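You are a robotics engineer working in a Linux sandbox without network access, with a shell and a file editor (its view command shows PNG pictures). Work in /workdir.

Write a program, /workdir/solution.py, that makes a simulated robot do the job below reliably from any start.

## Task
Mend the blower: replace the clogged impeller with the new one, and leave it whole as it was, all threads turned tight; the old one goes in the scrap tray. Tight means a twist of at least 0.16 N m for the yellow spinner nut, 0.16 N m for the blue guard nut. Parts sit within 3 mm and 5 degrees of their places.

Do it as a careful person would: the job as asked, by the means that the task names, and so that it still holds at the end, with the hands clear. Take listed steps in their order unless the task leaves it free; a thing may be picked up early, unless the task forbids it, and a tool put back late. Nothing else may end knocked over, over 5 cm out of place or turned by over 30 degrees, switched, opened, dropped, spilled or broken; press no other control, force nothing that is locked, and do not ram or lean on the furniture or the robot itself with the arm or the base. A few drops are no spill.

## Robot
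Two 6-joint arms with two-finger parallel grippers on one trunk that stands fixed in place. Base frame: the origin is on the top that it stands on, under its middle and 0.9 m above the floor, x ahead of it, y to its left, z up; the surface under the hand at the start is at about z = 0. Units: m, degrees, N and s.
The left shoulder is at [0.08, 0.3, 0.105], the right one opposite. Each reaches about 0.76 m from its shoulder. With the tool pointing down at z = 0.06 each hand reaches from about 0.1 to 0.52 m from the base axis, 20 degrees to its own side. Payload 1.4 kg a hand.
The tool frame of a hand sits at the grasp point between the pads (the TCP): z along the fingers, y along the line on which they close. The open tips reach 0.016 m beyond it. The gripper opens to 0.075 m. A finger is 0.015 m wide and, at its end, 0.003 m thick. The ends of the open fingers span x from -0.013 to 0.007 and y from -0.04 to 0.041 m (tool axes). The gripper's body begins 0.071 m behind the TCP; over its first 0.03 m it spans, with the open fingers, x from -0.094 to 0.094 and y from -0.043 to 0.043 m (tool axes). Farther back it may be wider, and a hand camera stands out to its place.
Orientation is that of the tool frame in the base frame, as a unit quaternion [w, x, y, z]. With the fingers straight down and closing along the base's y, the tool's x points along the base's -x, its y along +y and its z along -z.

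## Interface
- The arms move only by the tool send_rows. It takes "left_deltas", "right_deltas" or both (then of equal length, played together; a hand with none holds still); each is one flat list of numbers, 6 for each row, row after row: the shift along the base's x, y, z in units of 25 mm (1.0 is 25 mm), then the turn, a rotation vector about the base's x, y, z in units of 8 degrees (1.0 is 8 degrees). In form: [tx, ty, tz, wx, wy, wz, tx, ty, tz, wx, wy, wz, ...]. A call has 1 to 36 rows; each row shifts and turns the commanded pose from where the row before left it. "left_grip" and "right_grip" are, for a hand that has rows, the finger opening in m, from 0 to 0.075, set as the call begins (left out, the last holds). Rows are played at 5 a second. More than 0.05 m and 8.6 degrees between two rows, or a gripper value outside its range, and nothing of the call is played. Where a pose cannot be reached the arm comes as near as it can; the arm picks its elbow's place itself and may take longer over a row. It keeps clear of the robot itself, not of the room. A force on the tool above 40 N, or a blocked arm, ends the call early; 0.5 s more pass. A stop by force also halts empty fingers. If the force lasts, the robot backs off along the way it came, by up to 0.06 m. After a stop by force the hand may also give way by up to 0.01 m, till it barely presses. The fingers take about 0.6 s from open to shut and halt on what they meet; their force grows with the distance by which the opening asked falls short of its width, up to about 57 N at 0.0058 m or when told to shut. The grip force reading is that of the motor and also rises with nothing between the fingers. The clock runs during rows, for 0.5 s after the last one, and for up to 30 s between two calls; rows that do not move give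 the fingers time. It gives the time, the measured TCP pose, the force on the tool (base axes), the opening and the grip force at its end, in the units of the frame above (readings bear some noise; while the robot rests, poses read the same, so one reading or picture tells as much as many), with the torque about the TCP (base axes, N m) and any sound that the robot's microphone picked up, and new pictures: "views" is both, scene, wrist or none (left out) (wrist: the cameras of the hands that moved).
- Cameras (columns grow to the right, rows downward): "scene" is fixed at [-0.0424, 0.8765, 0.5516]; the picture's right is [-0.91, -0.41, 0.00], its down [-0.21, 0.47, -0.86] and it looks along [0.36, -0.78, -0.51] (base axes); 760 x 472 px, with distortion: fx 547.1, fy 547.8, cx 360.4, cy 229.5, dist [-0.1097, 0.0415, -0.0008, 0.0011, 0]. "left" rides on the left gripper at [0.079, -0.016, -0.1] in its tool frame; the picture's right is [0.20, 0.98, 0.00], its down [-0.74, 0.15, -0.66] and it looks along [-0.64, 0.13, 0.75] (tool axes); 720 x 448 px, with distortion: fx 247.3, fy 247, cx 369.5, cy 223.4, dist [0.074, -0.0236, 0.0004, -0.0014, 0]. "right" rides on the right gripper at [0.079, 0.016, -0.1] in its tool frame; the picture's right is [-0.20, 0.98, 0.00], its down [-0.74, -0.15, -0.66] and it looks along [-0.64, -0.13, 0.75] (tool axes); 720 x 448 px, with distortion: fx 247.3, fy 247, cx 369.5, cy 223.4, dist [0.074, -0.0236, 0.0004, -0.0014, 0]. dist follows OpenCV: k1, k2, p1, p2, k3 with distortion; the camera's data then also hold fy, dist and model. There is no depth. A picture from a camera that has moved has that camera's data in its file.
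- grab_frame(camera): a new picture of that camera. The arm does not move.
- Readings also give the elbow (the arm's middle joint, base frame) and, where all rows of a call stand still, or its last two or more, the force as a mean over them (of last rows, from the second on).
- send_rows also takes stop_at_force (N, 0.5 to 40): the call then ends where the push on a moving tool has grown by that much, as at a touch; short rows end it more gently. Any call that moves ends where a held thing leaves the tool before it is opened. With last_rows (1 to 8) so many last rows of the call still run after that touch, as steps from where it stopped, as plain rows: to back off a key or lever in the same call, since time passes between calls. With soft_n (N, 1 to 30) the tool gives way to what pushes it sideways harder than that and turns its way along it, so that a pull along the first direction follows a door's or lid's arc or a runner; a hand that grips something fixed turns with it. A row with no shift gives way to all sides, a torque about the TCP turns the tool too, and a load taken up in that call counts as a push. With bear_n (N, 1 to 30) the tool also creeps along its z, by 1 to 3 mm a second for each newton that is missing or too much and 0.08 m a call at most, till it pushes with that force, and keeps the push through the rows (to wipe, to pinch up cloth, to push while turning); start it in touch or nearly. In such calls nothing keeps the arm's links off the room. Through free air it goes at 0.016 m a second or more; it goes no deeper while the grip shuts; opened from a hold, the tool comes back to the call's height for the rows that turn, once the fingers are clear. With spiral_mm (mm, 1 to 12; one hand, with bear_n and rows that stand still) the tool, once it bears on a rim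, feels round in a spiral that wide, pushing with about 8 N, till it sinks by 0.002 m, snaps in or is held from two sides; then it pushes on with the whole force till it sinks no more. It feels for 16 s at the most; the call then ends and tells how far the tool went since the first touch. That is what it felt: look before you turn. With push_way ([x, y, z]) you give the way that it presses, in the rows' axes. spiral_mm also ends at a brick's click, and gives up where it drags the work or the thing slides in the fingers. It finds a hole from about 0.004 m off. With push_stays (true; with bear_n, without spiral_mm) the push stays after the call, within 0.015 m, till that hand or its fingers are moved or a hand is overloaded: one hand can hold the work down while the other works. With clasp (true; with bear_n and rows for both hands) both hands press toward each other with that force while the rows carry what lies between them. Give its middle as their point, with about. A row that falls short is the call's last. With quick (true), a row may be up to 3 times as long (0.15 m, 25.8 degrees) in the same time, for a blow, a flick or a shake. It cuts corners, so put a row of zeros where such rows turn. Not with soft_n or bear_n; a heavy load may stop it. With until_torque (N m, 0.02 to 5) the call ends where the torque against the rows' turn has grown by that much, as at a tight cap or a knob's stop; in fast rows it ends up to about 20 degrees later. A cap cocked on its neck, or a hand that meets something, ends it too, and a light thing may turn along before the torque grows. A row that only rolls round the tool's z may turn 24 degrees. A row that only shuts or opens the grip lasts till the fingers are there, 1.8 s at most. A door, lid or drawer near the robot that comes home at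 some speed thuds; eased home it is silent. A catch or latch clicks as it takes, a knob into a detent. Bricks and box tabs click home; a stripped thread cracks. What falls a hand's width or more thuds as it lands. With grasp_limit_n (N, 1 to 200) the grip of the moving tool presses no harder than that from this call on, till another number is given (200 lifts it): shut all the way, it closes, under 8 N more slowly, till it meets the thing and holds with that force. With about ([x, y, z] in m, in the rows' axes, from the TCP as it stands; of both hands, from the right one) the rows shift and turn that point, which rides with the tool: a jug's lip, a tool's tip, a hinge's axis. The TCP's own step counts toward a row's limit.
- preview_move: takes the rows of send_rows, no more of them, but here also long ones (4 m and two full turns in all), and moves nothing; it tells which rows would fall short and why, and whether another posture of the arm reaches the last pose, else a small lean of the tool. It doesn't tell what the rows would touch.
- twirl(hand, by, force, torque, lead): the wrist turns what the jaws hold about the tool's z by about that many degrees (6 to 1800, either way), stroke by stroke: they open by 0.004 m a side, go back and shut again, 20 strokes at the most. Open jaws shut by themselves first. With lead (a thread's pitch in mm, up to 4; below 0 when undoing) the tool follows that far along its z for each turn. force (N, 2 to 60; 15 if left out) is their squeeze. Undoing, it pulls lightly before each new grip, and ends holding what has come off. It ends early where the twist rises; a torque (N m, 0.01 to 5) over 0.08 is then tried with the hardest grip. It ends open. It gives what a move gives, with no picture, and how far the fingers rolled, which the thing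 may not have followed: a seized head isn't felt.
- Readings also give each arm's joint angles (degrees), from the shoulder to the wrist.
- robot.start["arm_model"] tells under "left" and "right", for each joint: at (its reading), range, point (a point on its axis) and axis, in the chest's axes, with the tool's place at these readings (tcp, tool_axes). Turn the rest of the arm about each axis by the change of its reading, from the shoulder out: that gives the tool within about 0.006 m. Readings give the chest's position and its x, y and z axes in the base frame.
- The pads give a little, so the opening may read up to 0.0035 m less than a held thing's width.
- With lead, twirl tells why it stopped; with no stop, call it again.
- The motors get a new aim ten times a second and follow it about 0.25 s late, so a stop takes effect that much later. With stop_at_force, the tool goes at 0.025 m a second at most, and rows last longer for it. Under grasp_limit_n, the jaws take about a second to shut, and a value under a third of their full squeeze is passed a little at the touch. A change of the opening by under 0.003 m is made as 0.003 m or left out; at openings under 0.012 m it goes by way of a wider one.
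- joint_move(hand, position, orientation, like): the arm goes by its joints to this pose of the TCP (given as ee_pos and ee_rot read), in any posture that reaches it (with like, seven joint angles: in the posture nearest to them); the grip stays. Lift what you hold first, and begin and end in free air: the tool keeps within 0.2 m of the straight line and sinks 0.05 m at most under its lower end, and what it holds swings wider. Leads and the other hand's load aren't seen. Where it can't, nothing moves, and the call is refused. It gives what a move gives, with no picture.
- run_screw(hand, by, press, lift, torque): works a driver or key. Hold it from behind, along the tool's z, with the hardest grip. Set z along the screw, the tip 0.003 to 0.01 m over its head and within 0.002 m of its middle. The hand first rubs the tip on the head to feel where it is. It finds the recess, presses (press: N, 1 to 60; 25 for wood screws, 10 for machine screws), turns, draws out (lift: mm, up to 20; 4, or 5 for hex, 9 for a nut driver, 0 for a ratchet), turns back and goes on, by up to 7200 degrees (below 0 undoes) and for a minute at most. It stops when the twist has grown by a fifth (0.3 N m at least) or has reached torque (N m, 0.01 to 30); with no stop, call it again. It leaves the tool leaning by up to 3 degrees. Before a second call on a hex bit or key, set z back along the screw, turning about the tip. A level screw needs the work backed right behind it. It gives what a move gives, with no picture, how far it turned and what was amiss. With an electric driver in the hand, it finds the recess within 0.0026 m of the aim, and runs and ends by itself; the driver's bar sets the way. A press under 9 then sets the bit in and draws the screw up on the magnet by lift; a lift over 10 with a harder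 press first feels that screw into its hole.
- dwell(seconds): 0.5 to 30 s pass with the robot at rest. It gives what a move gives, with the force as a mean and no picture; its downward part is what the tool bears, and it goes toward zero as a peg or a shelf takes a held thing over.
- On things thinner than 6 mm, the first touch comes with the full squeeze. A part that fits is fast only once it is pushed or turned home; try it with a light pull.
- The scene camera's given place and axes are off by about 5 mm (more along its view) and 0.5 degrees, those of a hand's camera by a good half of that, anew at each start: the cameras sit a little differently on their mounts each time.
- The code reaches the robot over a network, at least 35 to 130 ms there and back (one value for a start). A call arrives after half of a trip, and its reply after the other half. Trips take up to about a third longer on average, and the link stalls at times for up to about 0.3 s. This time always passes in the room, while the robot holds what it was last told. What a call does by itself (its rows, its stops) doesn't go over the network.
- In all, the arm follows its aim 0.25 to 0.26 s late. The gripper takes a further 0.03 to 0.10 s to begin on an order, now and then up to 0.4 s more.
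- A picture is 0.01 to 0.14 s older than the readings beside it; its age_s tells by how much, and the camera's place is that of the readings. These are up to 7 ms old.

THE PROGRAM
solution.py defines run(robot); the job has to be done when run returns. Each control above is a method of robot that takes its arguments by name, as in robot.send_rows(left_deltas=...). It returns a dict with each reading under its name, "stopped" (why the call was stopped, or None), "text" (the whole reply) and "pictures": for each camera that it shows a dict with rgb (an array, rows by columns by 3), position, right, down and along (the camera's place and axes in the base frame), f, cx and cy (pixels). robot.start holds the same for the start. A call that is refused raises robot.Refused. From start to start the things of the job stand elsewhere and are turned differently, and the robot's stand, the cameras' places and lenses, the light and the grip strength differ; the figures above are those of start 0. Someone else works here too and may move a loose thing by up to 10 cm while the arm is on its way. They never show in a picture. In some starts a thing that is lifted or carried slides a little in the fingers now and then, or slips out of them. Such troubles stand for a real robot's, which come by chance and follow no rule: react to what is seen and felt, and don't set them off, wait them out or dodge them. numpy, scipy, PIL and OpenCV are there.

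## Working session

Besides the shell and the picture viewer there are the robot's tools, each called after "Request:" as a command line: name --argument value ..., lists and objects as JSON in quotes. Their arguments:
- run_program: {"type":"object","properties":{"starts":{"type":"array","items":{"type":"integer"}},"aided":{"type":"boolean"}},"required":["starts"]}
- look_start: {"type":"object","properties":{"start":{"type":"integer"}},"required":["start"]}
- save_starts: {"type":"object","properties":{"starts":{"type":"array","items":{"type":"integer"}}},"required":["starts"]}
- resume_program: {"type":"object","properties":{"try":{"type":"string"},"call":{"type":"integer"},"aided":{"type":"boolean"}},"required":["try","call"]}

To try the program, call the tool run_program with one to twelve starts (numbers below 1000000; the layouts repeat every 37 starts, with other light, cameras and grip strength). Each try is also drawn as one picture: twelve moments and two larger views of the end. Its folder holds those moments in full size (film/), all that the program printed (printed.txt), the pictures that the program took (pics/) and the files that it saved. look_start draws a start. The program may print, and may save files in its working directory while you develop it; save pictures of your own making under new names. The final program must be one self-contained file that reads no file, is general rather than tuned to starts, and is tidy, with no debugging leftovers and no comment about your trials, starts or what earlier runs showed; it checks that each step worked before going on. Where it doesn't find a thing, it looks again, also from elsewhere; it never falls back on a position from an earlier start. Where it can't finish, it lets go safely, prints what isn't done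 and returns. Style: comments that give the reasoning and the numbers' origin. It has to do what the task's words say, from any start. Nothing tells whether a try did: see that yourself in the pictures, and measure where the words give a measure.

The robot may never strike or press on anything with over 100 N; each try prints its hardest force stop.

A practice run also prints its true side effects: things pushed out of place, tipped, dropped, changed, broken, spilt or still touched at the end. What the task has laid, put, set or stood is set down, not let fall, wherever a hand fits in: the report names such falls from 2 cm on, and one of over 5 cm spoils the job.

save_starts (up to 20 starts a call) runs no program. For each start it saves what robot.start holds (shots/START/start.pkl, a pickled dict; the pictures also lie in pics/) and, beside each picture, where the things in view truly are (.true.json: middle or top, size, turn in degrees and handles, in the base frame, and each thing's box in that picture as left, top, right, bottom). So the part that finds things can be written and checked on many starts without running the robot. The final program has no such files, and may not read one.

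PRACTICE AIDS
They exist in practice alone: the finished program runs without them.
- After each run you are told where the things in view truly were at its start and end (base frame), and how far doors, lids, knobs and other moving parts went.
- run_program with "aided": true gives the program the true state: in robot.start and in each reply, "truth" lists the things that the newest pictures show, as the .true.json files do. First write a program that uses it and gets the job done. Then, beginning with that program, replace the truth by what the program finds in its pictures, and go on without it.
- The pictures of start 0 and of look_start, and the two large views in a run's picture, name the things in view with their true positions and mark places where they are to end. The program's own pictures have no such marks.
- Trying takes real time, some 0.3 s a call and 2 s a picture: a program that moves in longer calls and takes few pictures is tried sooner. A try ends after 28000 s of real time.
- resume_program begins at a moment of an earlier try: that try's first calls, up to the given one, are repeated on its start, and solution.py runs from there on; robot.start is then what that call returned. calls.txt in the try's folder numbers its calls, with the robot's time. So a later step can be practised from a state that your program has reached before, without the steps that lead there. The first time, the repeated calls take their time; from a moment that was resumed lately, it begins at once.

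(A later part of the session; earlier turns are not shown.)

```bash
cd /workdir/dev; cat p1_core.py p2_parts.py
```

```text
import numpy as np
import cv2
from scipy.spatial.distance import cdist
from scipy.spatial.transform import Rotation


# ---------------------------------------------------------------- frames (4 x 4; metres, degrees)

def rot(v):
    return cv2.Rodrigues(np.radians(np.array(v, float)))[0]


def rotvec(R):
    return np.degrees(Rotation.from_matrix(R).as_rotvec())


def frame(p=(0, 0, 0), R=np.eye(3)):
    T = np.eye(4)
    T[:3, :3], T[:3, 3] = R, p
    return T


def inv(T):
    return frame(-T[:3, :3].T @ T[:3, 3], T[:3, :3].T)


def apply(T, P):
    return np.asarray(P) @ T[:3, :3].T + T[:3, 3]


def nudge(T, d):
    """T shifted by d[:3] and turned about its own origin by d[3:]."""
    return frame(T[:3, 3] + d[:3], rot(d[3:]) @ T[:3, :3])


def gap(T, T0):
    """The nudge that takes T0 to T."""
    return np.r_[T[:3, 3] - T0[:3, 3], rotvec(T[:3, :3] @ T0[:3, :3].T)]


def level(x, y, yaw=0., z=0.):
    return frame((x, y, z), rot((0, 0, yaw)))


def lifted(T, dz):
    return frame((0, 0, dz)) @ T


def heading(T):
    return np.degrees(np.arctan2(-T[0, 1], T[1, 1]))


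def wrap(a, period=360.):
    return (a + period / 2) % period - period / 2


def downward(p, yaw, lean=0.):
    """Fingers down at p. A lean about the closing line keeps the pads upright and adds reach."""
    return frame(p, rot((0, 0, yaw)) @ rot((0, -lean, 0)) @ np.diag([-1., 1, -1]))


def norm(v):
    return float(np.linalg.norm(v))


# ---------------------------------------------------------------- pictures

class Picture:
    def __init__(self, data):
        self.rgb = data['rgb']
        axes = Rotation.from_matrix(np.array([data['right'], data['down'], data['along']]).T)
        self.T = frame(data['position'], axes.as_matrix())
        self.f = np.array([data['f'], data.get('fy', data['f'])])
        self.c = np.array([data['cx'], data['cy']])
        self.dist = np.array(data.get('dist', np.zeros(5)), float)
        self.smooth = cv2.GaussianBlur(self.rgb.astype(np.float32), (0, 0), .8)
        self.clear = np.ones(self.rgb.shape[:2], np.uint8)      # 0 where the own hand hides the view

    def project(self, P, T):
        """Pixels of points P for a camera at T; far outside the picture where they can't be seen."""
        X = (np.asarray(P) - T[:3, 3]) @ T[:3, :3]
        z = np.maximum(X[..., 2], 1e-3)
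        x, y = X[..., 0] / z, X[..., 1] / z
        r2 = np.minimum(x * x + y * y, 3.6 if self.dist[0] > 0 else 1.3)   # the lens model folds back beyond
        k1, k2, p1, p2, k3 = self.dist
        k = 1 + r2 * (k1 + r2 * (k2 + r2 * k3))
        return np.stack([x * k + 2 * p1 * x * y + p2 * (r2 + 2 * x * x),
                         y * k + p1 * (r2 + 2 * y * y) + 2 * p2 * x * y], -1) * self.f + self.c

    def rays(self, uv, T):
        K = np.array([[self.f[0], 0, self.c[0]], [0, self.f[1], self.c[1]], [0, 0, 1]])
        n = cv2.undistortPointsIter(np.array(uv, float).reshape(-1, 1, 2), K, self.dist, None, None, (3, 40, 1e-9))
        d = np.c_[n.reshape(-1, 2), np.ones(len(n))] @ T[:3, :3].T
        return d / np.linalg.norm(d, axis=1)[:, None]

    def on_plane(self, uv, T, z):
        d = self.rays(uv, T)
        return T[:3, 3] + d * ((z - T[2, 3]) / np.minimum(d[:, 2], -1e-3))[:, None]

    def hide(self, P, T, margin=3):
        """Marks as hidden what lies behind the convex body with the corners P."""
        hull = cv2.convexHull(np.clip(self.project(P, T), -3000, 3000).astype(np.int32))
        cv2.fillConvexPoly(self.clear, hull, 0)
        cv2.polylines(self.clear, [hull], True, 0, 2 * margin + 1)

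    def shows(self, uv):
        h, w = self.clear.shape
        inside = (uv > 3).all(-1) & (uv < [w - 4, h - 4]).all(-1)
        i = np.clip(uv, 0, [w - 1, h - 1]).astype(int)
        return inside & (self.clear[i[..., 1], i[..., 0]] > 0)


# ---------------------------------------------------------------- edge models and their fit
# A model is a table of points on edges: place (3), outward normal (3), direction (3), the height of
# the wall under the edge, and whether the part is known to be the brighter side (1) or not (0).

def path(P, wall=0., bright=0, out=None):
    """The middles of the legs of a line of points; outward is to its right unless given."""
    P = np.array(P, float)
    along = np.diff(P, axis=0)
    along /= np.linalg.norm(along, axis=1)[:, None]
    out = np.cross(along, (0, 0, 1)) if out is None else np.broadcast_to(out, along.shape)
    return np.c_[(P[1:] + P[:-1]) / 2, out, along, np.full(len(along), wall), np.full(len(along), bright)]


def edge(a, b, n, **kind):
    return path(np.linspace(a, b, n + 1), **kind)


def circle(r, z, n):
    a = np.linspace(0, 2 * np.pi, n + 1)
    return np.c_[r * np.cos(a), r * np.sin(a), np.full(n + 1, z)]


def ring(r, z, n, out=1, **kind):
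    return path(circle(r / np.cos(np.pi / n), z, n)[::out], **kind)


def placed(M, T):
    return np.c_[apply(T, M[:, :3]), M[:, 3:6] @ T[:3, :3].T, M[:, 6:9] @ T[:3, :3].T, M[:, 9:]]


def outline(pic, M, T):
    """Pixels and outward picture normals of a model, and which points make a clean step in the picture."""
    P = M[:, :3]
    u = pic.project(P, T)
    t = pic.project(P + M[:, 6:9] * 1e-4, T) - u
    n = np.c_[t[:, 1], -t[:, 0]] / (np.linalg.norm(t, axis=1)[:, None] + 1e-12)
    n *= np.sign(((pic.project(P + M[:, 3:6] * 1e-4, T) - u) * n).sum(1))[:, None]
    wall = ((pic.project(P - M[:, 9:10] * [0, 0, 1], T) - u) * n).sum(1)
    return u, n, pic.shows(u) & (wall < 1)       # where the wall shows, it has the colour of the top


def find_edges(pic, M, T, reach):
    """For each model point the likeliest step within `reach` pixels along its normal."""
    u, n, ok = outline(pic, M, T)
    s = np.arange(-reach - 4, reach + 4.01, .5)
    side = np.linspace(-2.5, 2.5, 5)[:, None, None, None] * np.c_[-n[:, 1], n[:, 0]][:, None]
    X = (u[:, None] + s[:, None] * n[:, None] + side).astype(np.float32)
    S = np.array([cv2.remap(pic.smooth, x[..., 0], x[..., 1], cv2.INTER_LINEAR, borderMode=cv2.BORDER_REPLICATE) for x in X])
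    profile = S.mean(0)
    step, s = profile[:, 6:-8] - profile[:, 8:-6], s[7:-7]
    # A true edge runs smoothly along itself; the speckles of the counter do not.
    rough = S.mean(3).std(0)
    rough = sum(rough[:, k:k + len(s)] for k in range(5, 10)) / 5
    g = np.where(M[:, 10:] != 0, step.mean(2) * M[:, 10:], np.linalg.norm(step, axis=2) / 1.7)
    q = g / (1 + rough)
    peak = (g[:, 1:-1] >= g[:, :-2]) & (g[:, 1:-1] > g[:, 2:])
    score = np.where(peak, np.tanh(q[:, 1:-1] / 8) * np.exp(-.5 * (s[1:-1] / reach) ** 2), 0)
    i, j = np.arange(len(M)), score.argmax(1) + 1
    a, b, c = g[i, j - 1], g[i, j], g[i, j + 1]
    offset = s[j] + .25 * (a - c) / np.minimum(a - 2 * b + c, -1e-6)
    found = ok & (score.max(1) > 0) & (q[i, j] > 1)
    return u + offset[:, None] * n, n, ok, found, np.tanh(q[i, j] / 4)


def support(pic, M, T):
    _, _, _, found, weight = find_edges(pic, M, T, 2)
    return weight[found].sum()


def coarse_turn(pic, M, T, reach):
    """The camera T turned so that the model, slid as a whole by up to `reach` pixels, meets most edges."""
    u, n, ok = outline(pic, M, T)
    if ok.sum() < 10:
        return T
    light = cv2.GaussianBlur(np.sqrt(pic.smooth.mean(2) + 10) * 2, (0, 0), 1.3)
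    gx, gy = [cv2.copyMakeBorder(cv2.Sobel(light, -1, *d) * pic.clear, *[reach] * 4, 0) for d in ((1, 0), (0, 1))]
    votes, size = 0, 2 * reach + 1
    for (x, y), (a, b), bright in zip(np.round(u[ok]).astype(int), n[ok], M[ok, 10]):
        g = np.clip(-gx[y:y + size, x:x + size] * a - gy[y:y + size, x:x + size] * b, -6, 6)
        votes = votes + (g * bright if bright else .5 * np.abs(g))
    shift = np.array(np.unravel_index(votes.argmax(), votes.shape)[::-1]) - reach
    seen, expected = pic.rays([u[ok].mean(0) + shift, u[ok].mean(0)], T)
    return nudge(T, np.r_[0, 0, 0, np.degrees(np.cross(seen, expected))])


def fit_view(pic, M, prior, cov, search=0):
    """Camera pose in the model's frame, its information matrix, and the share and count of edges met."""
    T = coarse_turn(pic, M, prior, search) if search else prior
    weight, h = np.linalg.inv(cov), np.diag([1e-5] * 3 + [1e-2] * 3)
    for reach in (12, 8, 5, 3, 2, 2) if search > 25 else (6, 4, 3, 2, 2):
        e, n, visible, ok, w = find_edges(pic, M, T, reach)
        if ok.sum() < 8:
            return prior, np.zeros((6, 6)), 0., 0
        for _ in range(3):
            r, *moved = [((pic.project(M[ok, :3], nudge(T, d)) - e[ok]) * n[ok]).sum(1) for d in [np.zeros(6), *h]]
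            J = (np.array(moved) - r).T / np.diag(h)
            W = 2 * w[ok] / (1 + (3 * r / reach) ** 2) ** 2       # a good edge counts as 0.7 px
            H = J.T @ (J * W[:, None])
            T = nudge(T, -np.linalg.solve(H + weight, J.T @ (W * r) + weight @ gap(T, prior)))
    met = int((np.abs(r) < .8).sum())
    return T, H, met / visible.sum(), met


def spread(metres, degrees):
    return np.diag(np.r_[np.broadcast_to(metres, 3), np.broadcast_to(degrees, 3)] ** 2)


def jacobian(f, x, steps):
    T = f(x)
    return T, np.array([gap(f(x + d), T) / d.sum() for d in np.diag(steps)]).T


# ---------------------------------------------------------------- the parts (measured in pictures of them)
# Each part's frame stands in the middle of its underside; the blower's has x along the two studs.

STUD = .098                         # from the shaft to each guard stud
RIM, STUD_TOP = .116, .128          # heights of the housing's rim and of the studs' tips
FLOOR, SHAFT_TOP = .049, .092       # heights of the impeller's seat and of the shaft's tip
HUB = .036                          # height of an impeller's hub
PITCH = .001                        # of all three threads, which are right-handed


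def guard_model():
    parts = [ring(.087, .004, 120, wall=.004), ring(.060, .004, 96, -1, wall=.004, bright=1),
             ring(.036, .004, 32, -1, wall=.003, bright=1), ring(.039, .004, 32, wall=.003, bright=1),
             ring(.012, .024, 24, wall=.02)]
    for a, b in ((.017, .033), (.042, .057)):
        spoke = np.vstack([edge((a, -.0018, .004), (b, -.0018, .004), 4, wall=.003, bright=1),
                           edge((b, .0018, .004), (a, .0018, .004), 4, wall=.003, bright=1)])
        parts += [placed(spoke, level(0, 0, 45 * k)) for k in range(8)]
    ear = [(.088, -.012, .004), (.110, -.012, .004), (.110, .012, .004), (.088, .012, .004)]
    ear = np.vstack([edge(p, q, 6, wall=.004) for p, q in zip(ear, ear[1:])])
    return np.vstack(parts + [ear, placed(ear, level(0, 0, 180))])


def housing_model():
    """A scroll of 20 straight pieces, the outlet's top plate and the two posts with their studs."""
    a, r = np.radians(np.linspace(100, 360, 21)), np.linspace(.0668, .086, 21)
    parts = []
    for inset, way in ((0, 1), (.0031, -1)):
        corners = np.c_[(r - inset) * np.cos(a), (r - inset) * np.sin(a), np.full(21, RIM)][::way]
        parts += [edge(p, q, 4, wall=.06, bright=way < 0) for p, q in zip(corners, corners[1:])]
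    outlet = [(.086, 0, RIM), (.086, .0996, RIM), (-.0122, .0996, RIM), (-.0122, .068, RIM)]
    parts += [edge(p, q, n, wall=.06) for p, q, n in zip(outlet, outlet[1:], (20, 20, 6))]
    post = np.vstack([ring(.008, RIM - .0003, 14, wall=.06), ring(.0022, STUD_TOP, 6, wall=.012)])
    return np.vstack(parts + [placed(post, level(x, 0)) for x in (-STUD, STUD)])


GUARD, HOUSING = guard_model(), housing_model()
OUTLET = HOUSING[(HOUSING[:, 1] > .03) & (np.hypot(HOUSING[:, 0], HOUSING[:, 1]) > .094)]   # shows beside the guard
NUT = np.vstack([ring(.0128, .016, 32, wall=.016), ring(.0128, 0, 32, wall=-.016), ring(.0031, .016, 12, -1, bright=1)])
IMPELLER = np.vstack([ring(.0518, .0518, 72, wall=.002), ring(.0428, .0518, 60, -1, wall=.002, bright=1)])
TRAY = np.vstack([placed(edge((.08, -.08, .03), (.08, .08, .03), 16), level(0, 0, 90 * k)) for k in range(4)])

# Corners of the right hand's open fingers in the tool frame: tip, knee and shoulder of the outer edge
# that faces the camera, then front tip, back tip and root of the pad.
FINGERS = np.array([[[8.4, -37.5, 14.2], [9.2, -41.8, -14.5], [10.1, -54.1, -46.8],
                     [6.9, -37.5, 17.8], [-7.4, -37.5, 17.4], [-47.3, -37.5, -35.4]],
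                    [[9.8, 38.8, 14.0], [10.6, 43.9, -16.7], [11.4, 59.6, -56.0],
                     [7.1, 37.5, 13.8], [-8.1, 37.5, 10.9], [-41.5, 37.5, -53.3]]]) / 1000
WIDE = .075


def fingers(side, width):
    closed = (WIDE - width) / 2 * np.array([[[0, 1, 0]], [[0, -1, 0]]])
    return (FINGERS + closed) * [1, 1 if side == 'right' else -1, 1]


def finger_model(side, width):
    parts = []
    for tip, knee, shoulder, front, back, root in fingers(side, width):
        out = np.array([0, np.sign(tip[1]), 0])
        parts += [edge(tip, knee, 10, out=out), edge(knee, shoulder, 16, out=out)[1:-2],
                  edge(front, back, 3, out=-out), edge(back, root, 24, out=-out)[:-3]]
    return np.vstack(parts)


def hide_hand(pic, side, width, lens):
    for tip, knee, shoulder, front, back, root in fingers(side, width):
        inner = [[v[0], front[1], v[2]] for v in (knee, shoulder)]
        pic.hide([tip, front, back, knee, inner[0], (back + root) / 2], lens)
        pic.hide([knee, shoulder, shoulder - [0, 0, .03], *inner, (back + root) / 2, root], lens)
    pic.clear[int(pic.project(np.array([.011, 0, -.06]), lens)[1]):] = 0       # the gripper's body


# ---------------------------------------------------------------- finding things in a picture

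CELL = .003
GRID = np.stack(np.meshgrid(np.arange(-.18, .78, CELL), np.arange(-.9, .9, CELL)), -1)     # all within reach


def cell(p):
    return tuple(np.clip(np.round((p[:2] - GRID[0, 0]) / CELL), 0, np.array(GRID.shape[1::-1]) - 1).astype(int).tolist())


def from_above(pic, T, image, z):
    """`image` laid out on GRID at the height z, and which cells are in sight and not too aslant."""
    u = pic.project(np.dstack([GRID, np.full(GRID.shape[:2], z)]), T).astype(np.float32)
    steep = np.linalg.norm(GRID - T[:2, 3], axis=2) < 2 * (T[2, 3] - z)
    return cv2.remap(image, u[..., 0], u[..., 1], cv2.INTER_LINEAR), pic.shows(u) & steep


def best_cells(scores, yaws, count):
    """(x, y, yaw, score) of the highest peaks that lie apart."""
    best, found = np.max(scores, 0), []
    for _ in range(count):
        i, j = np.unravel_index(best.argmax(), best.shape)
        found.append((*GRID[i, j], yaws[np.argmax([s[i, j] for s in scores])], best[i, j]))
        cv2.circle(best, (int(j), int(i)), 7, -1e6, -1)
    return found


def shape_matches(pic, T, M, z, yaws):
    """Places at which the picture's edges run the way the model's do, on the model's main level."""
    height = np.median(M[:, 2])
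    M = M[np.abs(M[:, 2] - height) < .006]
    view, seen = from_above(pic, T, np.sqrt(cv2.GaussianBlur(pic.smooth, (0, 0), 1) + 10), z + height)
    gx, gy = cv2.Sobel(view, -1, 1, 0), cv2.Sobel(view, -1, 0, 1)
    a, b, power = [cv2.GaussianBlur(v.sum(2), (0, 0), .8) for v in (gx * gx - gy * gy, 2 * gx * gy, gx * gx + gy * gy)]
    weight = (seen / (power + 3)).astype(np.float32)        # 3: about what the counter's speckles give
    half, scores = int(np.abs(M[:, :2]).max() * 1.5 / CELL), []
    for yaw in yaws:
        m = placed(M, level(0, 0, yaw))
        kernels = np.zeros((2, 2 * half + 1, 2 * half + 1), np.float32)
        j, i = (np.round(m[:, :2] / CELL).astype(int) + half).T
        np.add.at(kernels, (0, i, j), m[:, 3] ** 2 - m[:, 4] ** 2)
        np.add.at(kernels, (1, i, j), 2 * m[:, 3] * m[:, 4])
        scores.append((cv2.filter2D(a * weight, -1, kernels[0]) + cv2.filter2D(b * weight, -1, kernels[1])) / len(m))
    return [c for c in best_cells(scores, yaws, 3) if c[3] > .1]


def tint(pic, colour):
    """How much of the colour each pixel has, from 0 to 1, after taking out the light's cast."""
    grey = np.median(pic.smooth[::4, ::4] / (pic.smooth[::4, ::4].mean(2, keepdims=True) + 1), (0, 1))
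    r, g, b = np.moveaxis(pic.smooth / np.clip(grey, .85, 1.15).astype(np.float32), 2, 0)
    excess = {'blue': b - r, 'brown': r - b, 'yellow': g - b - np.abs(r - g), 'red': r - g - np.abs(g - b)}[colour]
    return np.clip((excess / (np.maximum(r, b) + 20) - .12) / .2, 0, 1)


def colour_matches(pic, T, colour, z, half, square):
    """Places at which a disc or square is filled with the colour and a band round it is not.

    What is out of sight counts neither way, so a thing that is partly hidden is still placed rightly.
    """
    view, seen = from_above(pic, T, tint(pic, colour), z)
    x, y = np.meshgrid(*[np.arange(-1 - int(1.7 * half / CELL), 2 + int(1.7 * half / CELL)) * CELL] * 2)
    yaws, scores = np.arange(0, 90, 10) if square else [0], []
    for yaw in np.radians(yaws):
        along, across = x * np.cos(yaw) + y * np.sin(yaw), y * np.cos(yaw) - x * np.sin(yaw)
        size = np.maximum(np.abs(along), np.abs(across)) if square else np.hypot(x, y)
        inside, band = np.float32(size < half), np.float32((size >= half) & (size < half + .02))
        scores.append((cv2.filter2D((2 * view - 1) * seen, -1, inside) - cv2.filter2D(view * seen, -1, band)) / inside.sum())
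    return [c for c in best_cells(scores, yaws, 3) if c[3] > .15]


def bare_counter(pic, T):
    """Cells seen to be bare, and cells seen at all. The counter is evenly speckled; things are smooth or edged."""
    light = np.log(pic.rgb.astype(np.float32).mean(2) + 15)
    grain = np.abs(cv2.GaussianBlur(light, (0, 0), .9) - cv2.GaussianBlur(light, (0, 0), 2.2))
    grain = cv2.medianBlur(np.clip(grain * 4000, 0, 255).astype(np.uint8), 11)
    view, seen = from_above(pic, T, np.float32((grain > 30) & (grain < 200)), 0.)
    return seen & (cv2.GaussianBlur(view, (0, 0), 1.5) > .7), seen
```

```bash
cd /workdir/dev; cat p3_arm.py
```

```text
# ---------------------------------------------------------------- the arms

GRIP = frame((0, 0, .008))      # the middle of the pads' ends, in the tool frame; all poses here are of this point
JOINTS = [0, 1, 3, 4, 5, 6]     # the third of the seven listed joints is a dummy
TRAVEL = .20                    # with the grip at this height, what it holds clears the blower by 0.03 m


class Setback(Exception):
    """A step went wrong in a way that a fresh start at it may mend."""


class Chain:
    """The arm as its motors believe it to be."""

    def __init__(self, model, chest):
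        self.home, self.limits = np.array(model['at'])[JOINTS], np.array(model['range'])[JOINTS]
        self.points = np.array(model['point'])[JOINTS] + chest
        self.axes = np.array(model['axis'])[JOINTS]
        self.axes /= np.linalg.norm(self.axes, axis=1)[:, None]
        self.tool = frame(np.add(model['tcp'], chest), Rotation.from_matrix(np.array(model['tool_axes']).T).as_matrix())

    def fk(self, q, with_jacobian=False):
        R, t, P, A = np.eye(3), np.zeros(3), [], []
        for point, axis, angle in zip(self.points, self.axes, q - self.home):
            P.append(R @ point + t)
            A.append(R @ axis)
            R = R @ rot(axis * angle)
            t = P[-1] - R @ point
        T = frame(t, R) @ self.tool
        return (T, np.vstack([np.cross(A, T[:3, 3] - P).T, np.transpose(A)])) if with_jacobian else T

    def bearing(self, p):
        return np.degrees(np.arctan2(p[1] - self.points[0, 1], p[0] - self.points[0, 0]))

    def ik(self, T, q=None):
        if q is None:       # elbow up, hand down
            az = self.bearing(T[:3, 3])
            q = np.array([az * self.axes[0, 2], 15, 90, 75, 90, wrap(heading(T) - az) * self.axes[5, 2]])
        for _ in range(25):
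            now, J = self.fk(q, True)
            e = gap(T, now)
            e[3:] = np.radians(e[3:])
            if np.abs(e).max() < 2e-5:
                return q
            dq = np.degrees(np.linalg.solve(J.T @ J + 1e-6 * np.eye(6), J.T @ e))
            q = q + dq * min(1, 20 / np.abs(dq).max())
        return None


class Arm:
    """One arm, moved in true coordinates.

    The readings come from the motors, whose zeros are off by degrees. `errors` holds the six joint
    offsets, a shift of the whole arm and the camera's slip on its mount; Survey learns them.
    """
    PRIOR = np.array([.8, .8, 1.8, 3.5, 1.5, 1.7] + [.0035] * 3 + [.0025] * 3 + [.3] * 3)

    def __init__(self, robot, side):
        self.robot, self.side = robot, side
        self.chain = Chain(robot.start['arm_model'][side], np.array(robot.start['chest position']))
        self.foot = self.chain.points[0, :2]
        self.errors = np.zeros(15)
        self.bias = np.zeros(6)         # what the command needs beyond the aim to overcome sag and friction
        self.load = None                # the part in the fingers
        self.gripped = self.held = None     # its frame in that of the grip: as it was taken, and as last seen
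        self.mount = None
        self.note(robot.start)
        self.mount = inv(self.tcp) @ Picture(robot.start['pictures'][side]).T
        self.note(robot.start)
        self.sent, self.aim = self.tcp, self.q

    def note(self, reply):
        r = {k[len(self.side) + 1:]: v for k, v in reply.items() if k.startswith(self.side + '_')}
        self.reply, self.picture = reply, None
        self.tcp = frame(r['ee_pos'], Rotation.from_quat(np.roll(r['ee_rot'], -1)).as_matrix())
        self.width, self.squeeze = r['gripper_width'], r['gripper_force']
        self.force, self.moment = np.array(r.get('mean force', r['wrist_force'])), np.array(r['moment'])
        if self.mount is not None and self.side in reply.get('pictures', {}):
            self.picture = Picture(reply['pictures'][self.side])
            self.tcp = self.picture.T @ inv(self.mount)     # the camera's axes come with more digits
        coarse = np.array(r['joint angles'])[JOINTS]
        fine = self.chain.ik(self.tcp, coarse)
        self.q = coarse if fine is None else fine

    def shift(self, errors):
        # The offsets leave the hand's place nearly right in the starting posture and grow from there.
        return errors[6:9] + self.chain.tool[:3, 3] - self.chain.fk(self.chain.home + errors[:6])[:3, 3]

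    def true_tool(self, q, errors):
        return frame(self.shift(errors)) @ self.chain.fk(q + errors[:6])

    def lens(self, errors=None):
        """The camera in the tool frame."""
        return nudge(self.mount, (self.errors if errors is None else errors)[9:])

    def camera(self, errors=None):
        errors = self.errors if errors is None else errors
        return self.true_tool(self.q, errors) @ self.lens(errors)

    def pose(self, q=None):
        return self.true_tool(self.q if q is None else q, self.errors) @ GRIP

    def solve(self, T, margin=3., near=None):
        """Motor angles that put the grip truly at T, or None."""
        offsets = self.errors[:6]
        q = self.chain.ik(frame(-self.shift(self.errors)) @ T @ inv(GRIP), None if near is None else near + offsets)
        if q is None:
            return None
        q = q - offsets
        both = np.array([q, q + offsets])       # the limits bind the reading, the hard stops the true joint
        room = min((both - self.chain.limits[:, 0]).min(), (self.chain.limits[:, 1] - both).min())
        return q if room > margin and q[2] > 35 else None      # a nearly straight elbow is weak and inexact

    def eased(self, T):
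        """T tipped outward by as little as brings it within reach: the wrist bends by 88 degrees at most."""
        az = np.radians(self.chain.bearing(T[:3, 3]))
        for tip in np.arange(0, 70, 2.5):
            tipped = nudge(T, [0, 0, 0, tip * np.sin(az), -tip * np.cos(az), 0])
            if self.solve(tipped, 4.) is not None:
                return tipped
        raise Setback('a place is out of reach')

    def facing(self, p, turn=0., lean=0.):
        """A downward pose at p, turned by `turn` from the arm's own plane."""
        return self.eased(downward(p, self.chain.bearing(p) + turn, lean))

    def send(self, angles, grip=None, wait=0, still=0, look=False, **options):
        """Plays one row for each set of motor angles, with `wait` rows at rest before and `still` after."""
        rows = [np.zeros(6)] * wait
        for q in angles:
            T = self.chain.fk(np.clip(q + self.bias, *(self.chain.limits + [.7, -.7]).T))
            rows.append(gap(T, self.sent) / ([.025] * 3 + [8.] * 3))
            self.sent, self.aim = T, q
        rows += [np.zeros(6)] * still
        for start in range(0, len(rows), 36):
            args = {self.side + '_deltas': np.ravel(rows[start:start + 36]).tolist(), **options}
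            if grip is not None:
                args[self.side + '_grip'] = float(grip)
            if look and start + 36 >= len(rows):
                args['views'] = 'wrist'
            self.note(self.robot.send_rows(**args))
            cut = bool(self.reply['stopped']) or 'out of reach' in self.reply['text']
            if cut or 'bear_n' in options:       # the robot goes on from where the hand now is
                self.sent, self.aim = self.tcp, self.q - self.bias
            if self.load and self.width < self.load.width - .008:
                lost, self.load = self.load, None
                raise Setback(f'the {lost.name} left the fingers')
            if cut:
                return False
        return True

    def steps(self, way, step, turn):
        """Angles along way(0..1), eased at both ends, in rows of at most `step` m and `turn` degrees."""
        n = 1
        while True:
            t = np.arange(1, n + 1) / n
            qs = [way(s) for s in t - .5 * np.sin(2 * np.pi * t) / (2 * np.pi)]
            if any(q is None for q in qs):
                raise Setback('a pose on the way is out of reach')
            Ts = [self.sent] + [self.chain.fk(q + self.bias) for q in qs]
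            d = np.array([gap(b, a) for a, b in zip(Ts, Ts[1:])])
            size = np.c_[np.linalg.norm(d[:, :3], axis=1) / step, np.linalg.norm(d[:, 3:], axis=1) / turn]
            if size.max() <= 1:
                return qs
            if n > 150:
                raise Setback('the way has a jump')
            n = max(n + 1, int(n * min(size.max(), 4)))

    def catch_up(self):
        """Takes what was last commanded as the aim, so that a way can begin there without a jump."""
        q = self.chain.ik(self.sent, self.aim + self.bias)
        self.aim = self.aim if q is None else q - self.bias

    def line(self, T, step=.03, turn=7.5, **options):
        self.catch_up()
        T0 = self.pose(self.aim)
        d = gap(T, T0)
        return self.send(self.steps(lambda s: self.solve(nudge(T0, d * s), -3., self.aim), step, turn), **options)

    def swing(self, T, step=.045, turn=8., **options):
        """Goes to T evenly in every joint."""
        self.bias = np.zeros(6)
        self.catch_up()
        q0, q1 = self.aim, self.solve(T, 0.)
        if q1 is None:
            raise Setback('a pose is out of reach')
        return self.send(self.steps(lambda s: q0 + (q1 - q0) * s, step, turn), **options)

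    def raised(self, T):
        return self.eased(lifted(T, max(0., TRAVEL - T[2, 3])))

    def travel(self, T, grip=None, **options):
        """Goes to T over the top of things."""
        here = self.pose()
        legs = [(self.line, T)]
        if norm(T[:2, 3] - here[:2, 3]) > .02 or abs(wrap(heading(T) - heading(here))) > 20:
            legs = [(self.line, self.raised(here))] * bool(here[2, 3] < TRAVEL - .015)
            legs += [(self.swing, self.raised(T)), (self.line, T)] if T[2, 3] < TRAVEL - .03 else [(self.swing, T)]
        for move, goal in legs:
            if not move(goal, step=.04, **(dict(options, grip=grip) if goal is T else {})):
                raise Setback('the way was blocked')

    def miss(self):
        d = gap(self.pose(self.aim), self.pose())
        return norm(d[:3]), norm(d[3:])

    def settle(self, within=.001, tries=3, **options):
        """In free air: adds what the soft joints fall short by to the command until the hand is there."""
        for _ in range(tries):
            metres, degrees = self.miss()
            if metres < within and degrees < 700 * within:
                break
            self.bias = np.clip(self.bias + .9 * (self.aim - self.q), -2.5, 2.5)
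            self.send([self.aim], **options)

    def look(self, past_load=True):
        """The picture from where the hand is, with the hand and, if so wished, what it holds blanked out."""
        if self.picture is None:
            self.send([], still=1, look=True)
        self.picture.clear[:] = 1
        hide_hand(self.picture, self.side, self.width, self.lens())
        if self.load and past_load:
            P = self.load.model[:, :3]
            self.picture.hide(apply(GRIP @ self.held, np.vstack([P, P * [1, 1, 0]])), self.lens(), 5)
        return self.picture


class Survey:
    """Kalman filter over both arms' errors and the places (x, y, yaw, z) of the blower and of one loose part."""
    BLOWER, LOOSE = np.arange(30, 34), np.arange(34, 38)
    PLAY = spread(.0005, .15)       # play in the joints, which differs from picture to picture
    STEPS = np.array([.01] * 6 + [1e-5] * 6 + [.01] * 3 + [1e-5, 1e-5, .01, 1e-5])

    def __init__(self, arms):
        self.x = np.zeros(38)
        self.P = np.diag(np.r_[Arm.PRIOR, Arm.PRIOR, np.zeros(8)] ** 2)
        self.own = {arm.side: np.arange(15) + 15 * i for i, arm in enumerate(arms)}
        self.arms = arms

    def expect(self, slot, place, metres, degrees, height=0.):
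        self.x[slot] = *place[:2, 3], heading(place), place[2, 3]
        self.P[slot, :] = self.P[:, slot] = 0
        self.loosen(slot, metres, degrees, height)

    def loosen(self, slot, metres, degrees, height=0.):
        self.P[slot, slot] += np.square([metres, metres, degrees, height])

    def where(self, slot):
        return level(*self.x[slot])

    def predict(self, arm, slot):
        """The view as a function of the state, the part of the state that it needs, and its value and spread."""
        i = np.r_[self.own[arm.side], slot]

        def view(x):
            return inv(level(*x[15:])) @ arm.camera(x[:15])

        T, J = jacobian(view, self.x[i], self.STEPS)
        return view, i, T, J @ self.P[np.ix_(i, i)] @ J.T + self.PLAY

    def absorb(self, view, i, T, H, noise):
        """Takes in that a picture showed view(x[i]) to be T, with the information H."""
        x0, P = self.x[i], self.P[np.ix_(i, i)]
        x = x0
        for _ in range(3):
            Tx, J = jacobian(view, x, self.STEPS[:len(i)])
            W = np.linalg.inv(J @ P @ J.T + noise)
            step = self.P[:, i] @ J.T @ W @ (gap(T, Tx) + J @ (x - x0))
            x = x0 + step[i]
        C = self.P[:, i] @ J.T
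        self.P = self.P - C @ (W - W @ np.linalg.solve(W + H, W)) @ C.T
        self.x = self.x + step
        for arm in self.arms:
            arm.errors = self.x[self.own[arm.side]]

    def observe(self, arm, model, slot, search=0):
        """Fits the model in the arm's picture; returns the camera's pose in the model's frame, or None."""
        pic, joints = arm.look(), self.own[arm.side][:6]
        self.P[joints, joints] += .03 ** 2      # sag makes the offsets drift with the posture
        view, i, T0, S = self.predict(arm, slot)
        T, H, share, met = fit_view(pic, model, T0, S, search)
        d = gap(T, T0)
        self.last = share, met, d @ np.linalg.solve(S, d), d
        if share < .5 or met < min(30, len(model) / 4) or d @ np.linalg.solve(S, d) > 60:
            return None
        self.absorb(view, i, T, H, self.PLAY)
        return T

    def observe_fingers(self, arm):
        """The camera sits up to 5 mm off its given place; the fingers in its picture tell where."""
        pic, i, noise = arm.look(), self.own[arm.side], spread(.0005, .1)
        pic.clear[:] = 1
        T0, J = jacobian(arm.lens, self.x[i], self.STEPS[:15])
        T, H, share, met = fit_view(pic, finger_model(arm.side, arm.width), T0, J @ self.P[np.ix_(i, i)] @ J.T + noise, 20)
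        self.last = share, met, 0, gap(T, T0)
        if share > .72:
            self.absorb(arm.lens, i, T, H, noise)
        return share > .72
```

```bash
cd /workdir/dev; sed -n 1,330p p4_job.py
```

```text
# ---------------------------------------------------------------- the job

class Thing:
    def __init__(self, name, model, footprint, colour=None, symmetry=0):
        self.name, self.model, self.colour = name, model, colour
        self.footprint = np.array(footprint)    # discs (x, y, radius) that it covers
        self.symmetry = symmetry                # the least turn that leaves it looking the same; 0 if round
        self.place = None
        self.fitted = False


class Part(Thing):
    """A thing with a seat on the blower. It is gripped on its axis, `height` above its underside."""

    def __init__(self, seat, entry, height, width, *thing, **looks):
        super().__init__(*thing, **looks)
        self.seat, self.height, self.width = seat, height, width
        self.entry = entry          # height of its underside where it meets the stud or shaft
        self.rise = 0.              # how far a nut stands above its seat


def hand_points():
    """The hand's underside in the grip's frame: body with camera, wrist, and the fingers' slanted backs."""
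    x, y = np.meshgrid(np.linspace(-.094, .1, 20), np.linspace(-.045, .045, 10))
    wrist = [circle(.045, z, 20) for z in np.arange(-.1, -.24, -.02)]
    backs = [np.linspace((-.03, side, -.02), (-.06, side, -.052), 5) for side in (-.024, .024)]
    return np.vstack([np.c_[x.ravel(), y.ravel(), np.full(x.size, -.079)], *wrist, *backs])


HAND = hand_points()
OPEN = .042         # leaves 8 mm beside a nut, knob or hub, and still fits into the impeller
TRAY_FLOOR = .004


def grasp(part, lean):
    """The grip in the part's frame."""
    return downward((0, 0, part.height), 0, lean)


def turned(place, yaw):
    return level(*place[:2, 3], yaw, place[2, 3])


class Job:
    def __init__(self, robot):
        self.arms = [Arm(robot, 'left'), Arm(robot, 'right')]
        self.survey = Survey(self.arms)
        self.bare = np.zeros(GRID.shape[:2], bool)
        self.blower = Thing('blower', None, [(0, 0, .115), (.05, .06, .06)], symmetry=360)
        self.tray = Thing('scrap tray', TRAY, [(0, 0, .1)], 'red', 90)
        nut, wheel = (.0125, .024), (.030, .024)
        self.blue = [Part(level(x, 0, 0, .1205), STUD_TOP, *nut, 'blue nut', NUT, [(0, 0, .013)], 'blue') for x in (-STUD, STUD)]
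        self.yellow = Part(level(0, 0, 0, FLOOR + HUB), SHAFT_TOP, *nut, 'yellow nut', NUT, [(0, 0, .013)], 'yellow')
        self.guard = Part(level(0, 0, 0, RIM), STUD_TOP, .017, .026, 'guard', GUARD,
                          [(0, 0, .087), (-STUD, 0, .014), (STUD, 0, .014)], symmetry=180)
        self.old = Part(level(0, 0, 0, FLOOR), SHAFT_TOP, *wheel, 'clogged impeller', IMPELLER, [(0, 0, .052)], 'brown')
        self.new = Part(level(0, 0, 0, FLOOR), SHAFT_TOP, *wheel, 'new impeller', IMPELLER, [(0, 0, .052)])
        self.parts = [*self.blue, self.guard, self.yellow, self.old, self.new]
        for part in self.parts:
            part.fitted = part is not self.new
        self.guard_spot = None

    # ------------------------------------------------------------ seeing

    def seat(self, part):
        return self.survey.where(Survey.BLOWER) @ lifted(part.seat, part.rise)

    def place(self, thing):
        return self.seat(thing) if thing.fitted else thing.place

    def model(self, thing):
        if thing is not self.blower:
            return thing.model
        closed = self.guard.fitted
        shown = [p for p in self.parts if p.fitted and (p.seat[2, 3] >= RIM) == closed]
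        return np.vstack([OUTLET if closed else HOUSING] + [placed(p.model, lifted(p.seat, p.rise)) for p in shown])

    def spot(self, thing, z=0.):
        """Where in the present picture the thing stands, if it is there at all, and how well it shows."""
        arm, survey, model = self.arm, self.survey, self.model(thing)
        pic, camera = arm.look(), arm.camera()
        if thing is self.tray:
            found = colour_matches(pic, camera, 'red', .025, .08, True)
            return (level(*found[0][:3]), found[0][3]) if found and found[0][3] > .2 else (None, 0)
        if model is NUT:
            guesses = colour_matches(pic, camera, thing.colour, z + .008, .014, False)
        else:
            guesses = shape_matches(pic, camera, model, z, np.arange(0, thing.symmetry + 1, 30))
        best = None, 0
        for x, y, yaw, _ in guesses:
            survey.expect(Survey.LOOSE, level(x, y, yaw, z), .006, 8 * bool(thing.symmetry), .002)
            *_, T, S = survey.predict(arm, Survey.LOOSE)
            T, _, share, met = fit_view(pic, model, T, S)
            if thing.symmetry and share > .3:       # the rings have given its middle; now try every turn
                turns = np.arange(0, thing.symmetry, 3)
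                turn = level(0, 0, max(turns, key=lambda a: support(pic, model, level(0, 0, -a) @ T)))
                T, _, share, met = fit_view(pic, model, inv(turn) @ T, spread(.003, 1.5))
            place = camera @ inv(T)
            place = level(*place[:2, 3], heading(place), z)
            if share > .6 and met > max(best[1], len(model) / 5) and self.is_it(thing, place, pic, T):
                best = place, met
        return best

    def is_it(self, thing, place, pic, T):
        """Tells a part from its twin: impellers by their colour, blue nuts by where the other one is."""
        if thing.model is IMPELLER:
            u = pic.project(circle(.047, .052, 40), T)
            u = u[pic.shows(u)].astype(int)
            return (np.median(tint(pic, 'brown')[u[:, 1], u[:, 0]]) > .5) == (thing.colour == 'brown')
        twins = [self.place(p) for p in self.blue if p is not thing and thing in self.blue]
        return all(twin is None or norm(gap(twin, place)[:2]) > .02 for twin in twins)

    def watch(self, thing, afresh=False):
        """Updates a thing's place from the present picture; False if it isn't in it."""
        survey, thing = self.survey, self.blower if thing.fitted else thing
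        slot = Survey.BLOWER if thing is self.blower else Survey.LOOSE
        if thing is not self.tray and thing.place is not None and not afresh:
            if thing is self.blower:
                survey.loosen(slot, .001, .4)       # it stands loose and shifts under the work
            else:
                survey.expect(slot, thing.place, .005, 3, .0005)
            if survey.observe(self.arm, self.model(thing), slot, 20) is not None:
                thing.place = survey.where(slot)
                return True
        place, _ = self.spot(thing)
        if place is None:
            return False
        if thing is not self.tray:
            survey.expect(slot, place, .03, 4)
            if survey.observe(self.arm, self.model(thing), slot) is None:
                return False
            place = survey.where(slot)
        thing.place = place
        return True

    def lookouts(self, arm):
        """Poses that between them show all that the arm can reach: bearing and turn, both counted outward."""
        out = np.sign(arm.foot[1])
        for bearing, turn in (-20, -70), (10, 80), (65, 80), (70, -80), (-55, -35), (-20, 70), (-55, -90), (115, -80):
            p = apply(level(*arm.foot, out * bearing), (.28, 0, TRAVEL))
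            yield arm.facing(p, out * turn)

    def rest(self, arm):
        arm.travel(arm.facing(apply(level(*arm.foot, 75 * np.sign(arm.foot[1])), (.26, 0, TRAVEL))))

    def use(self, arm):
        if arm is not self.arm:
            self.rest(self.arm)
            self.arm = arm

    def search(self, thing):
        """Looks for a thing from all round, with the other arm as well."""
        first = self.arm
        for arm in sorted(self.arms, key=lambda a: a is not first):
            self.use(arm)
            for T in self.lookouts(arm):
                arm.travel(T, look=True)
                if self.watch(thing):
                    return self.use(first)
        self.use(first)
        raise Setback(f'the {thing.name} is nowhere to be seen')

    def see_held(self):
        """Measures how the part lies in the fingers; it may have slid since the last look."""
        arm = self.arm
        pic, lens = arm.look(past_load=False), inv(GRIP) @ arm.lens()
        # The pads fix it across their faces; along them it is known only as well as the aim was.
        for slack, search in (1, 0), (4, 30):
            T0, J = jacobian(lambda x: inv(nudge(arm.gripped, x)) @ lens, np.zeros(6), [1e-5] * 3 + [.01] * 3)
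            S = J @ spread([.0012 * slack, .0006, .0012 * slack], [.8, 1.5 * slack, 1]) @ J.T + spread(.0001, .03)
            T, _, share, met = fit_view(pic, arm.load.model, T0, S, search)
            self.survey.last = share, met, gap(T, T0) @ np.linalg.solve(S, gap(T, T0)), gap(lens @ inv(T), arm.gripped)
            if share > .6 and gap(T, T0) @ np.linalg.solve(S, gap(T, T0)) < 25:
                arm.held = lens @ inv(T)
                arm.gripped = arm.held if search else arm.gripped
                return

    # ------------------------------------------------------------ planning

    def things(self, but=None):
        return [t for t in [self.blower, self.tray, *self.parts] if t is not but and self.place(t) is not None]

    def is_clear(self, T):
        """Whether the hand can be at T, and above it, without touching anything known."""
        tops = [apply(self.place(t), (HOUSING if t is self.blower else t.model)[:, :3]) for t in self.things(self.arm.load)]
        tops += [circle(.055, .2, 30) + [*foot, 0] for foot in (*[a.foot for a in self.arms], (0, 0))]      # the robot
        tops, P = np.vstack(tops), apply(T, HAND)
        room = np.hypot(cdist(P[:, :2], tops[:, :2]), (P[:, 2:] - tops[:, 2]).clip(0))
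        return min(room.min(), P[:, 2].min()) > .012

    def can(self, T, headroom=.02):
        return self.arm.solve(T, 4.) is not None and self.arm.solve(lifted(T, headroom)) is not None and self.is_clear(T)

    def yaws(self, place, hold, headroom=.02):
        """The yaws, handiest first, at which the hand can hold a part at `place`; `hold` is the grip in its frame."""
        ahead = self.arm.chain.bearing(place[:3, 3]) - heading(hold)
        for turn in 0, 20, -20, 40, -40, 60, -60, 80, -80, 100, -100:
            if self.can(turned(place, ahead + turn) @ hold, headroom):
                yield ahead + turn

    def sweep(self, place, hold):
        """The yaws between which the hand can swing round a nut."""
        ahead, ends = self.arm.chain.bearing(place[:3, 3]) - heading(hold), []
        for way in -6, 6:
            yaw, q = ahead, self.arm.solve(turned(place, ahead) @ hold, 4.)
            while q is not None and abs(yaw - ahead) < 130:
                q = self.arm.solve(turned(place, yaw + way) @ hold, 4., q)
                yaw += way * (q is not None)
            ends.append(yaw)
        return ends

    def nut_lean(self, nut):
        """The least lean that gives long strokes; far from the shoulder an upright hand has none."""
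        place = self.survey.where(Survey.BLOWER) @ lifted(nut.seat, .008)
        return max(range(0, 26, 5), key=lambda lean: min(np.ptp(self.sweep(place, grasp(nut, lean))), 190) - .5 * lean)

    def free_spots(self, part, hold):
        """Places on the bare counter for a part, the handiest first."""
        free = self.bare.astype(np.uint8)
        taken = [(t.footprint, self.place(t)) for t in self.things(part)]
        if self.guard_spot is not None and part is not self.guard:
            taken.append((self.guard.footprint, self.guard_spot))
        for discs, place in taken:
            for x, y, r in discs:
                cv2.circle(free, cell(apply(place, (x, y, 0))), int(r / CELL) + 2, 0, -1)
        room = cv2.distanceTransform(free, cv2.DIST_L2, 5) * CELL
        spare = room - part.footprint[0, 2] - (.025 if part.model is NUT else 0)        # room for the fingers
        reach = np.linalg.norm(GRID - self.arm.foot, axis=2)
        cost = np.linalg.norm(GRID - self.blower.place[:2, 3], axis=2) + 2 * np.abs(reach - .3) - 20 * spare.clip(None, .015)
        cost = np.where((spare > -.004) & (reach > .2) & (reach < .45), cost, np.inf)[::3, ::3]
        for i in np.argsort(cost, axis=None)[:min(300, np.isfinite(cost).sum())]:
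            place = level(*GRID[::3, ::3].reshape(-1, 2)[i])
            for yaw in self.yaws(place, hold):
                if all(room[cell(apply(turned(place, yaw), (x, y, 0)))[::-1]] > r - .004 for x, y, r in part.footprint[1:]):
                    yield turned(place, yaw)
                    break

    # ------------------------------------------------------------ handling

    def approach(self, part, choose):
        """Brings the open fingers round a part, by sight. choose(place) gives the pose to grip it in."""
        arm = self.arm
        for _ in range(5):
            if self.place(part) is None:
                self.search(part)
            before = self.place(part)
            for height in .06, .022:        # the last look is late, as the part may be moved meanwhile
                T = choose(self.place(part))
                arm.travel(arm.eased(lifted(T, height)), grip=OPEN, still=1, look=True)
                if not self.watch(part):
                    self.search(self.blower if part.fitted else part)
                    break
                if norm(gap(self.place(part), before)[:2]) > .012:
                    break
                before = self.place(part)
            else:
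                T = choose(before)
                if not arm.line(T, step=.012):
                    raise Setback(f'the fingers met something on the way to the {part.name}')
                arm.settle()
                return
        raise Setback(f'the {part.name} could not be approached')

    def holding(self, part):
        """Notes that the shut fingers have the part."""
        arm = self.arm
        if abs(arm.width - part.width) > .005:
            arm.send([], grip=OPEN, still=1)
            raise Setback(f'the fingers missed the {part.name}')
        place = self.place(part)
        arm.held = inv(arm.pose()) @ (place if part.symmetry else turned(place, heading(arm.pose())))
        arm.held[1, 3] -= apply(arm.held, (0, 0, part.height))[1]       # the fingers centre it
        arm.load, arm.gripped = part, arm.held

    def pick(self, part, lean, suits=lambda T: True):
        """Grips a part at the given lean."""
        def choose(place):
            hold = grasp(part, lean)
            for yaw in self.yaws(place, hold):
                if suits(turned(place, yaw) @ hold):
                    return turned(place, yaw) @ hold
            raise Setback(f'there is no way to grip the {part.name}')

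        self.approach(part, choose)
        self.arm.send([], grip=0., still=1)
        self.holding(part)

    def lift(self, part):
        """Draws the gripped part straight up until it is clear of the stud, shaft and housing."""
        arm = self.arm
        T, was_fitted = arm.pose(arm.aim), part.fitted
        part.fitted, part.rise = False, 0.
        if was_fitted:
            part.place = None
            for z in np.arange(.01, part.entry - part.seat[2, 3] + .01, .01):
                arm.line(lifted(T, z), step=.006, still=1)
                if arm.force[2] < -10:      # the blower weighs about 13 N and would come along
                    part.fitted = True
                    arm.line(T)
                    self.let_go()
                    raise Setback(f'the {part.name} does not come off')
        up = STUD_TOP + .008 - part.seat[2, 3] if was_fitted else 0.
        arm.line(arm.eased(lifted(T, max(up, .025))), step=.015, still=1, look=True)
        self.see_held()

    def lower(self, bottom, step=.0015):
        """Lowers the held part, plumb, until it meets something or its underside is at `bottom`; True if it met."""
        arm = self.arm
        T, drift = arm.pose(arm.aim), np.zeros(6)
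        while (arm.pose() @ arm.held)[2, 3] > bottom:
            T, before = lifted(T, -step), arm.pose()[2, 3]
            if not arm.line(nudge(T, drift), still=1):
                return True
            # Joint friction alone reads as up to some 5 N, but then the hand still follows.
            if arm.force[2] > 6.5 and before - arm.pose()[2, 3] < .6 * step or arm.pose()[2, 3] - T[2, 3] > .008:
                return True
            drift = np.clip(drift + .5 * gap(T, arm.pose()) * [1, 1, 0, 1, 1, 1], *np.outer([-1, 1], [.002] * 3 + [1.] * 3))
        return False

    def let_go(self):
        """Takes the pressure off, opens and rises out of the way."""
        arm = self.arm
        arm.catch_up()
        T = arm.pose(arm.aim)
        T[2, 3] = arm.pose()[2, 3]
        arm.line(T)
        arm.load = None
```

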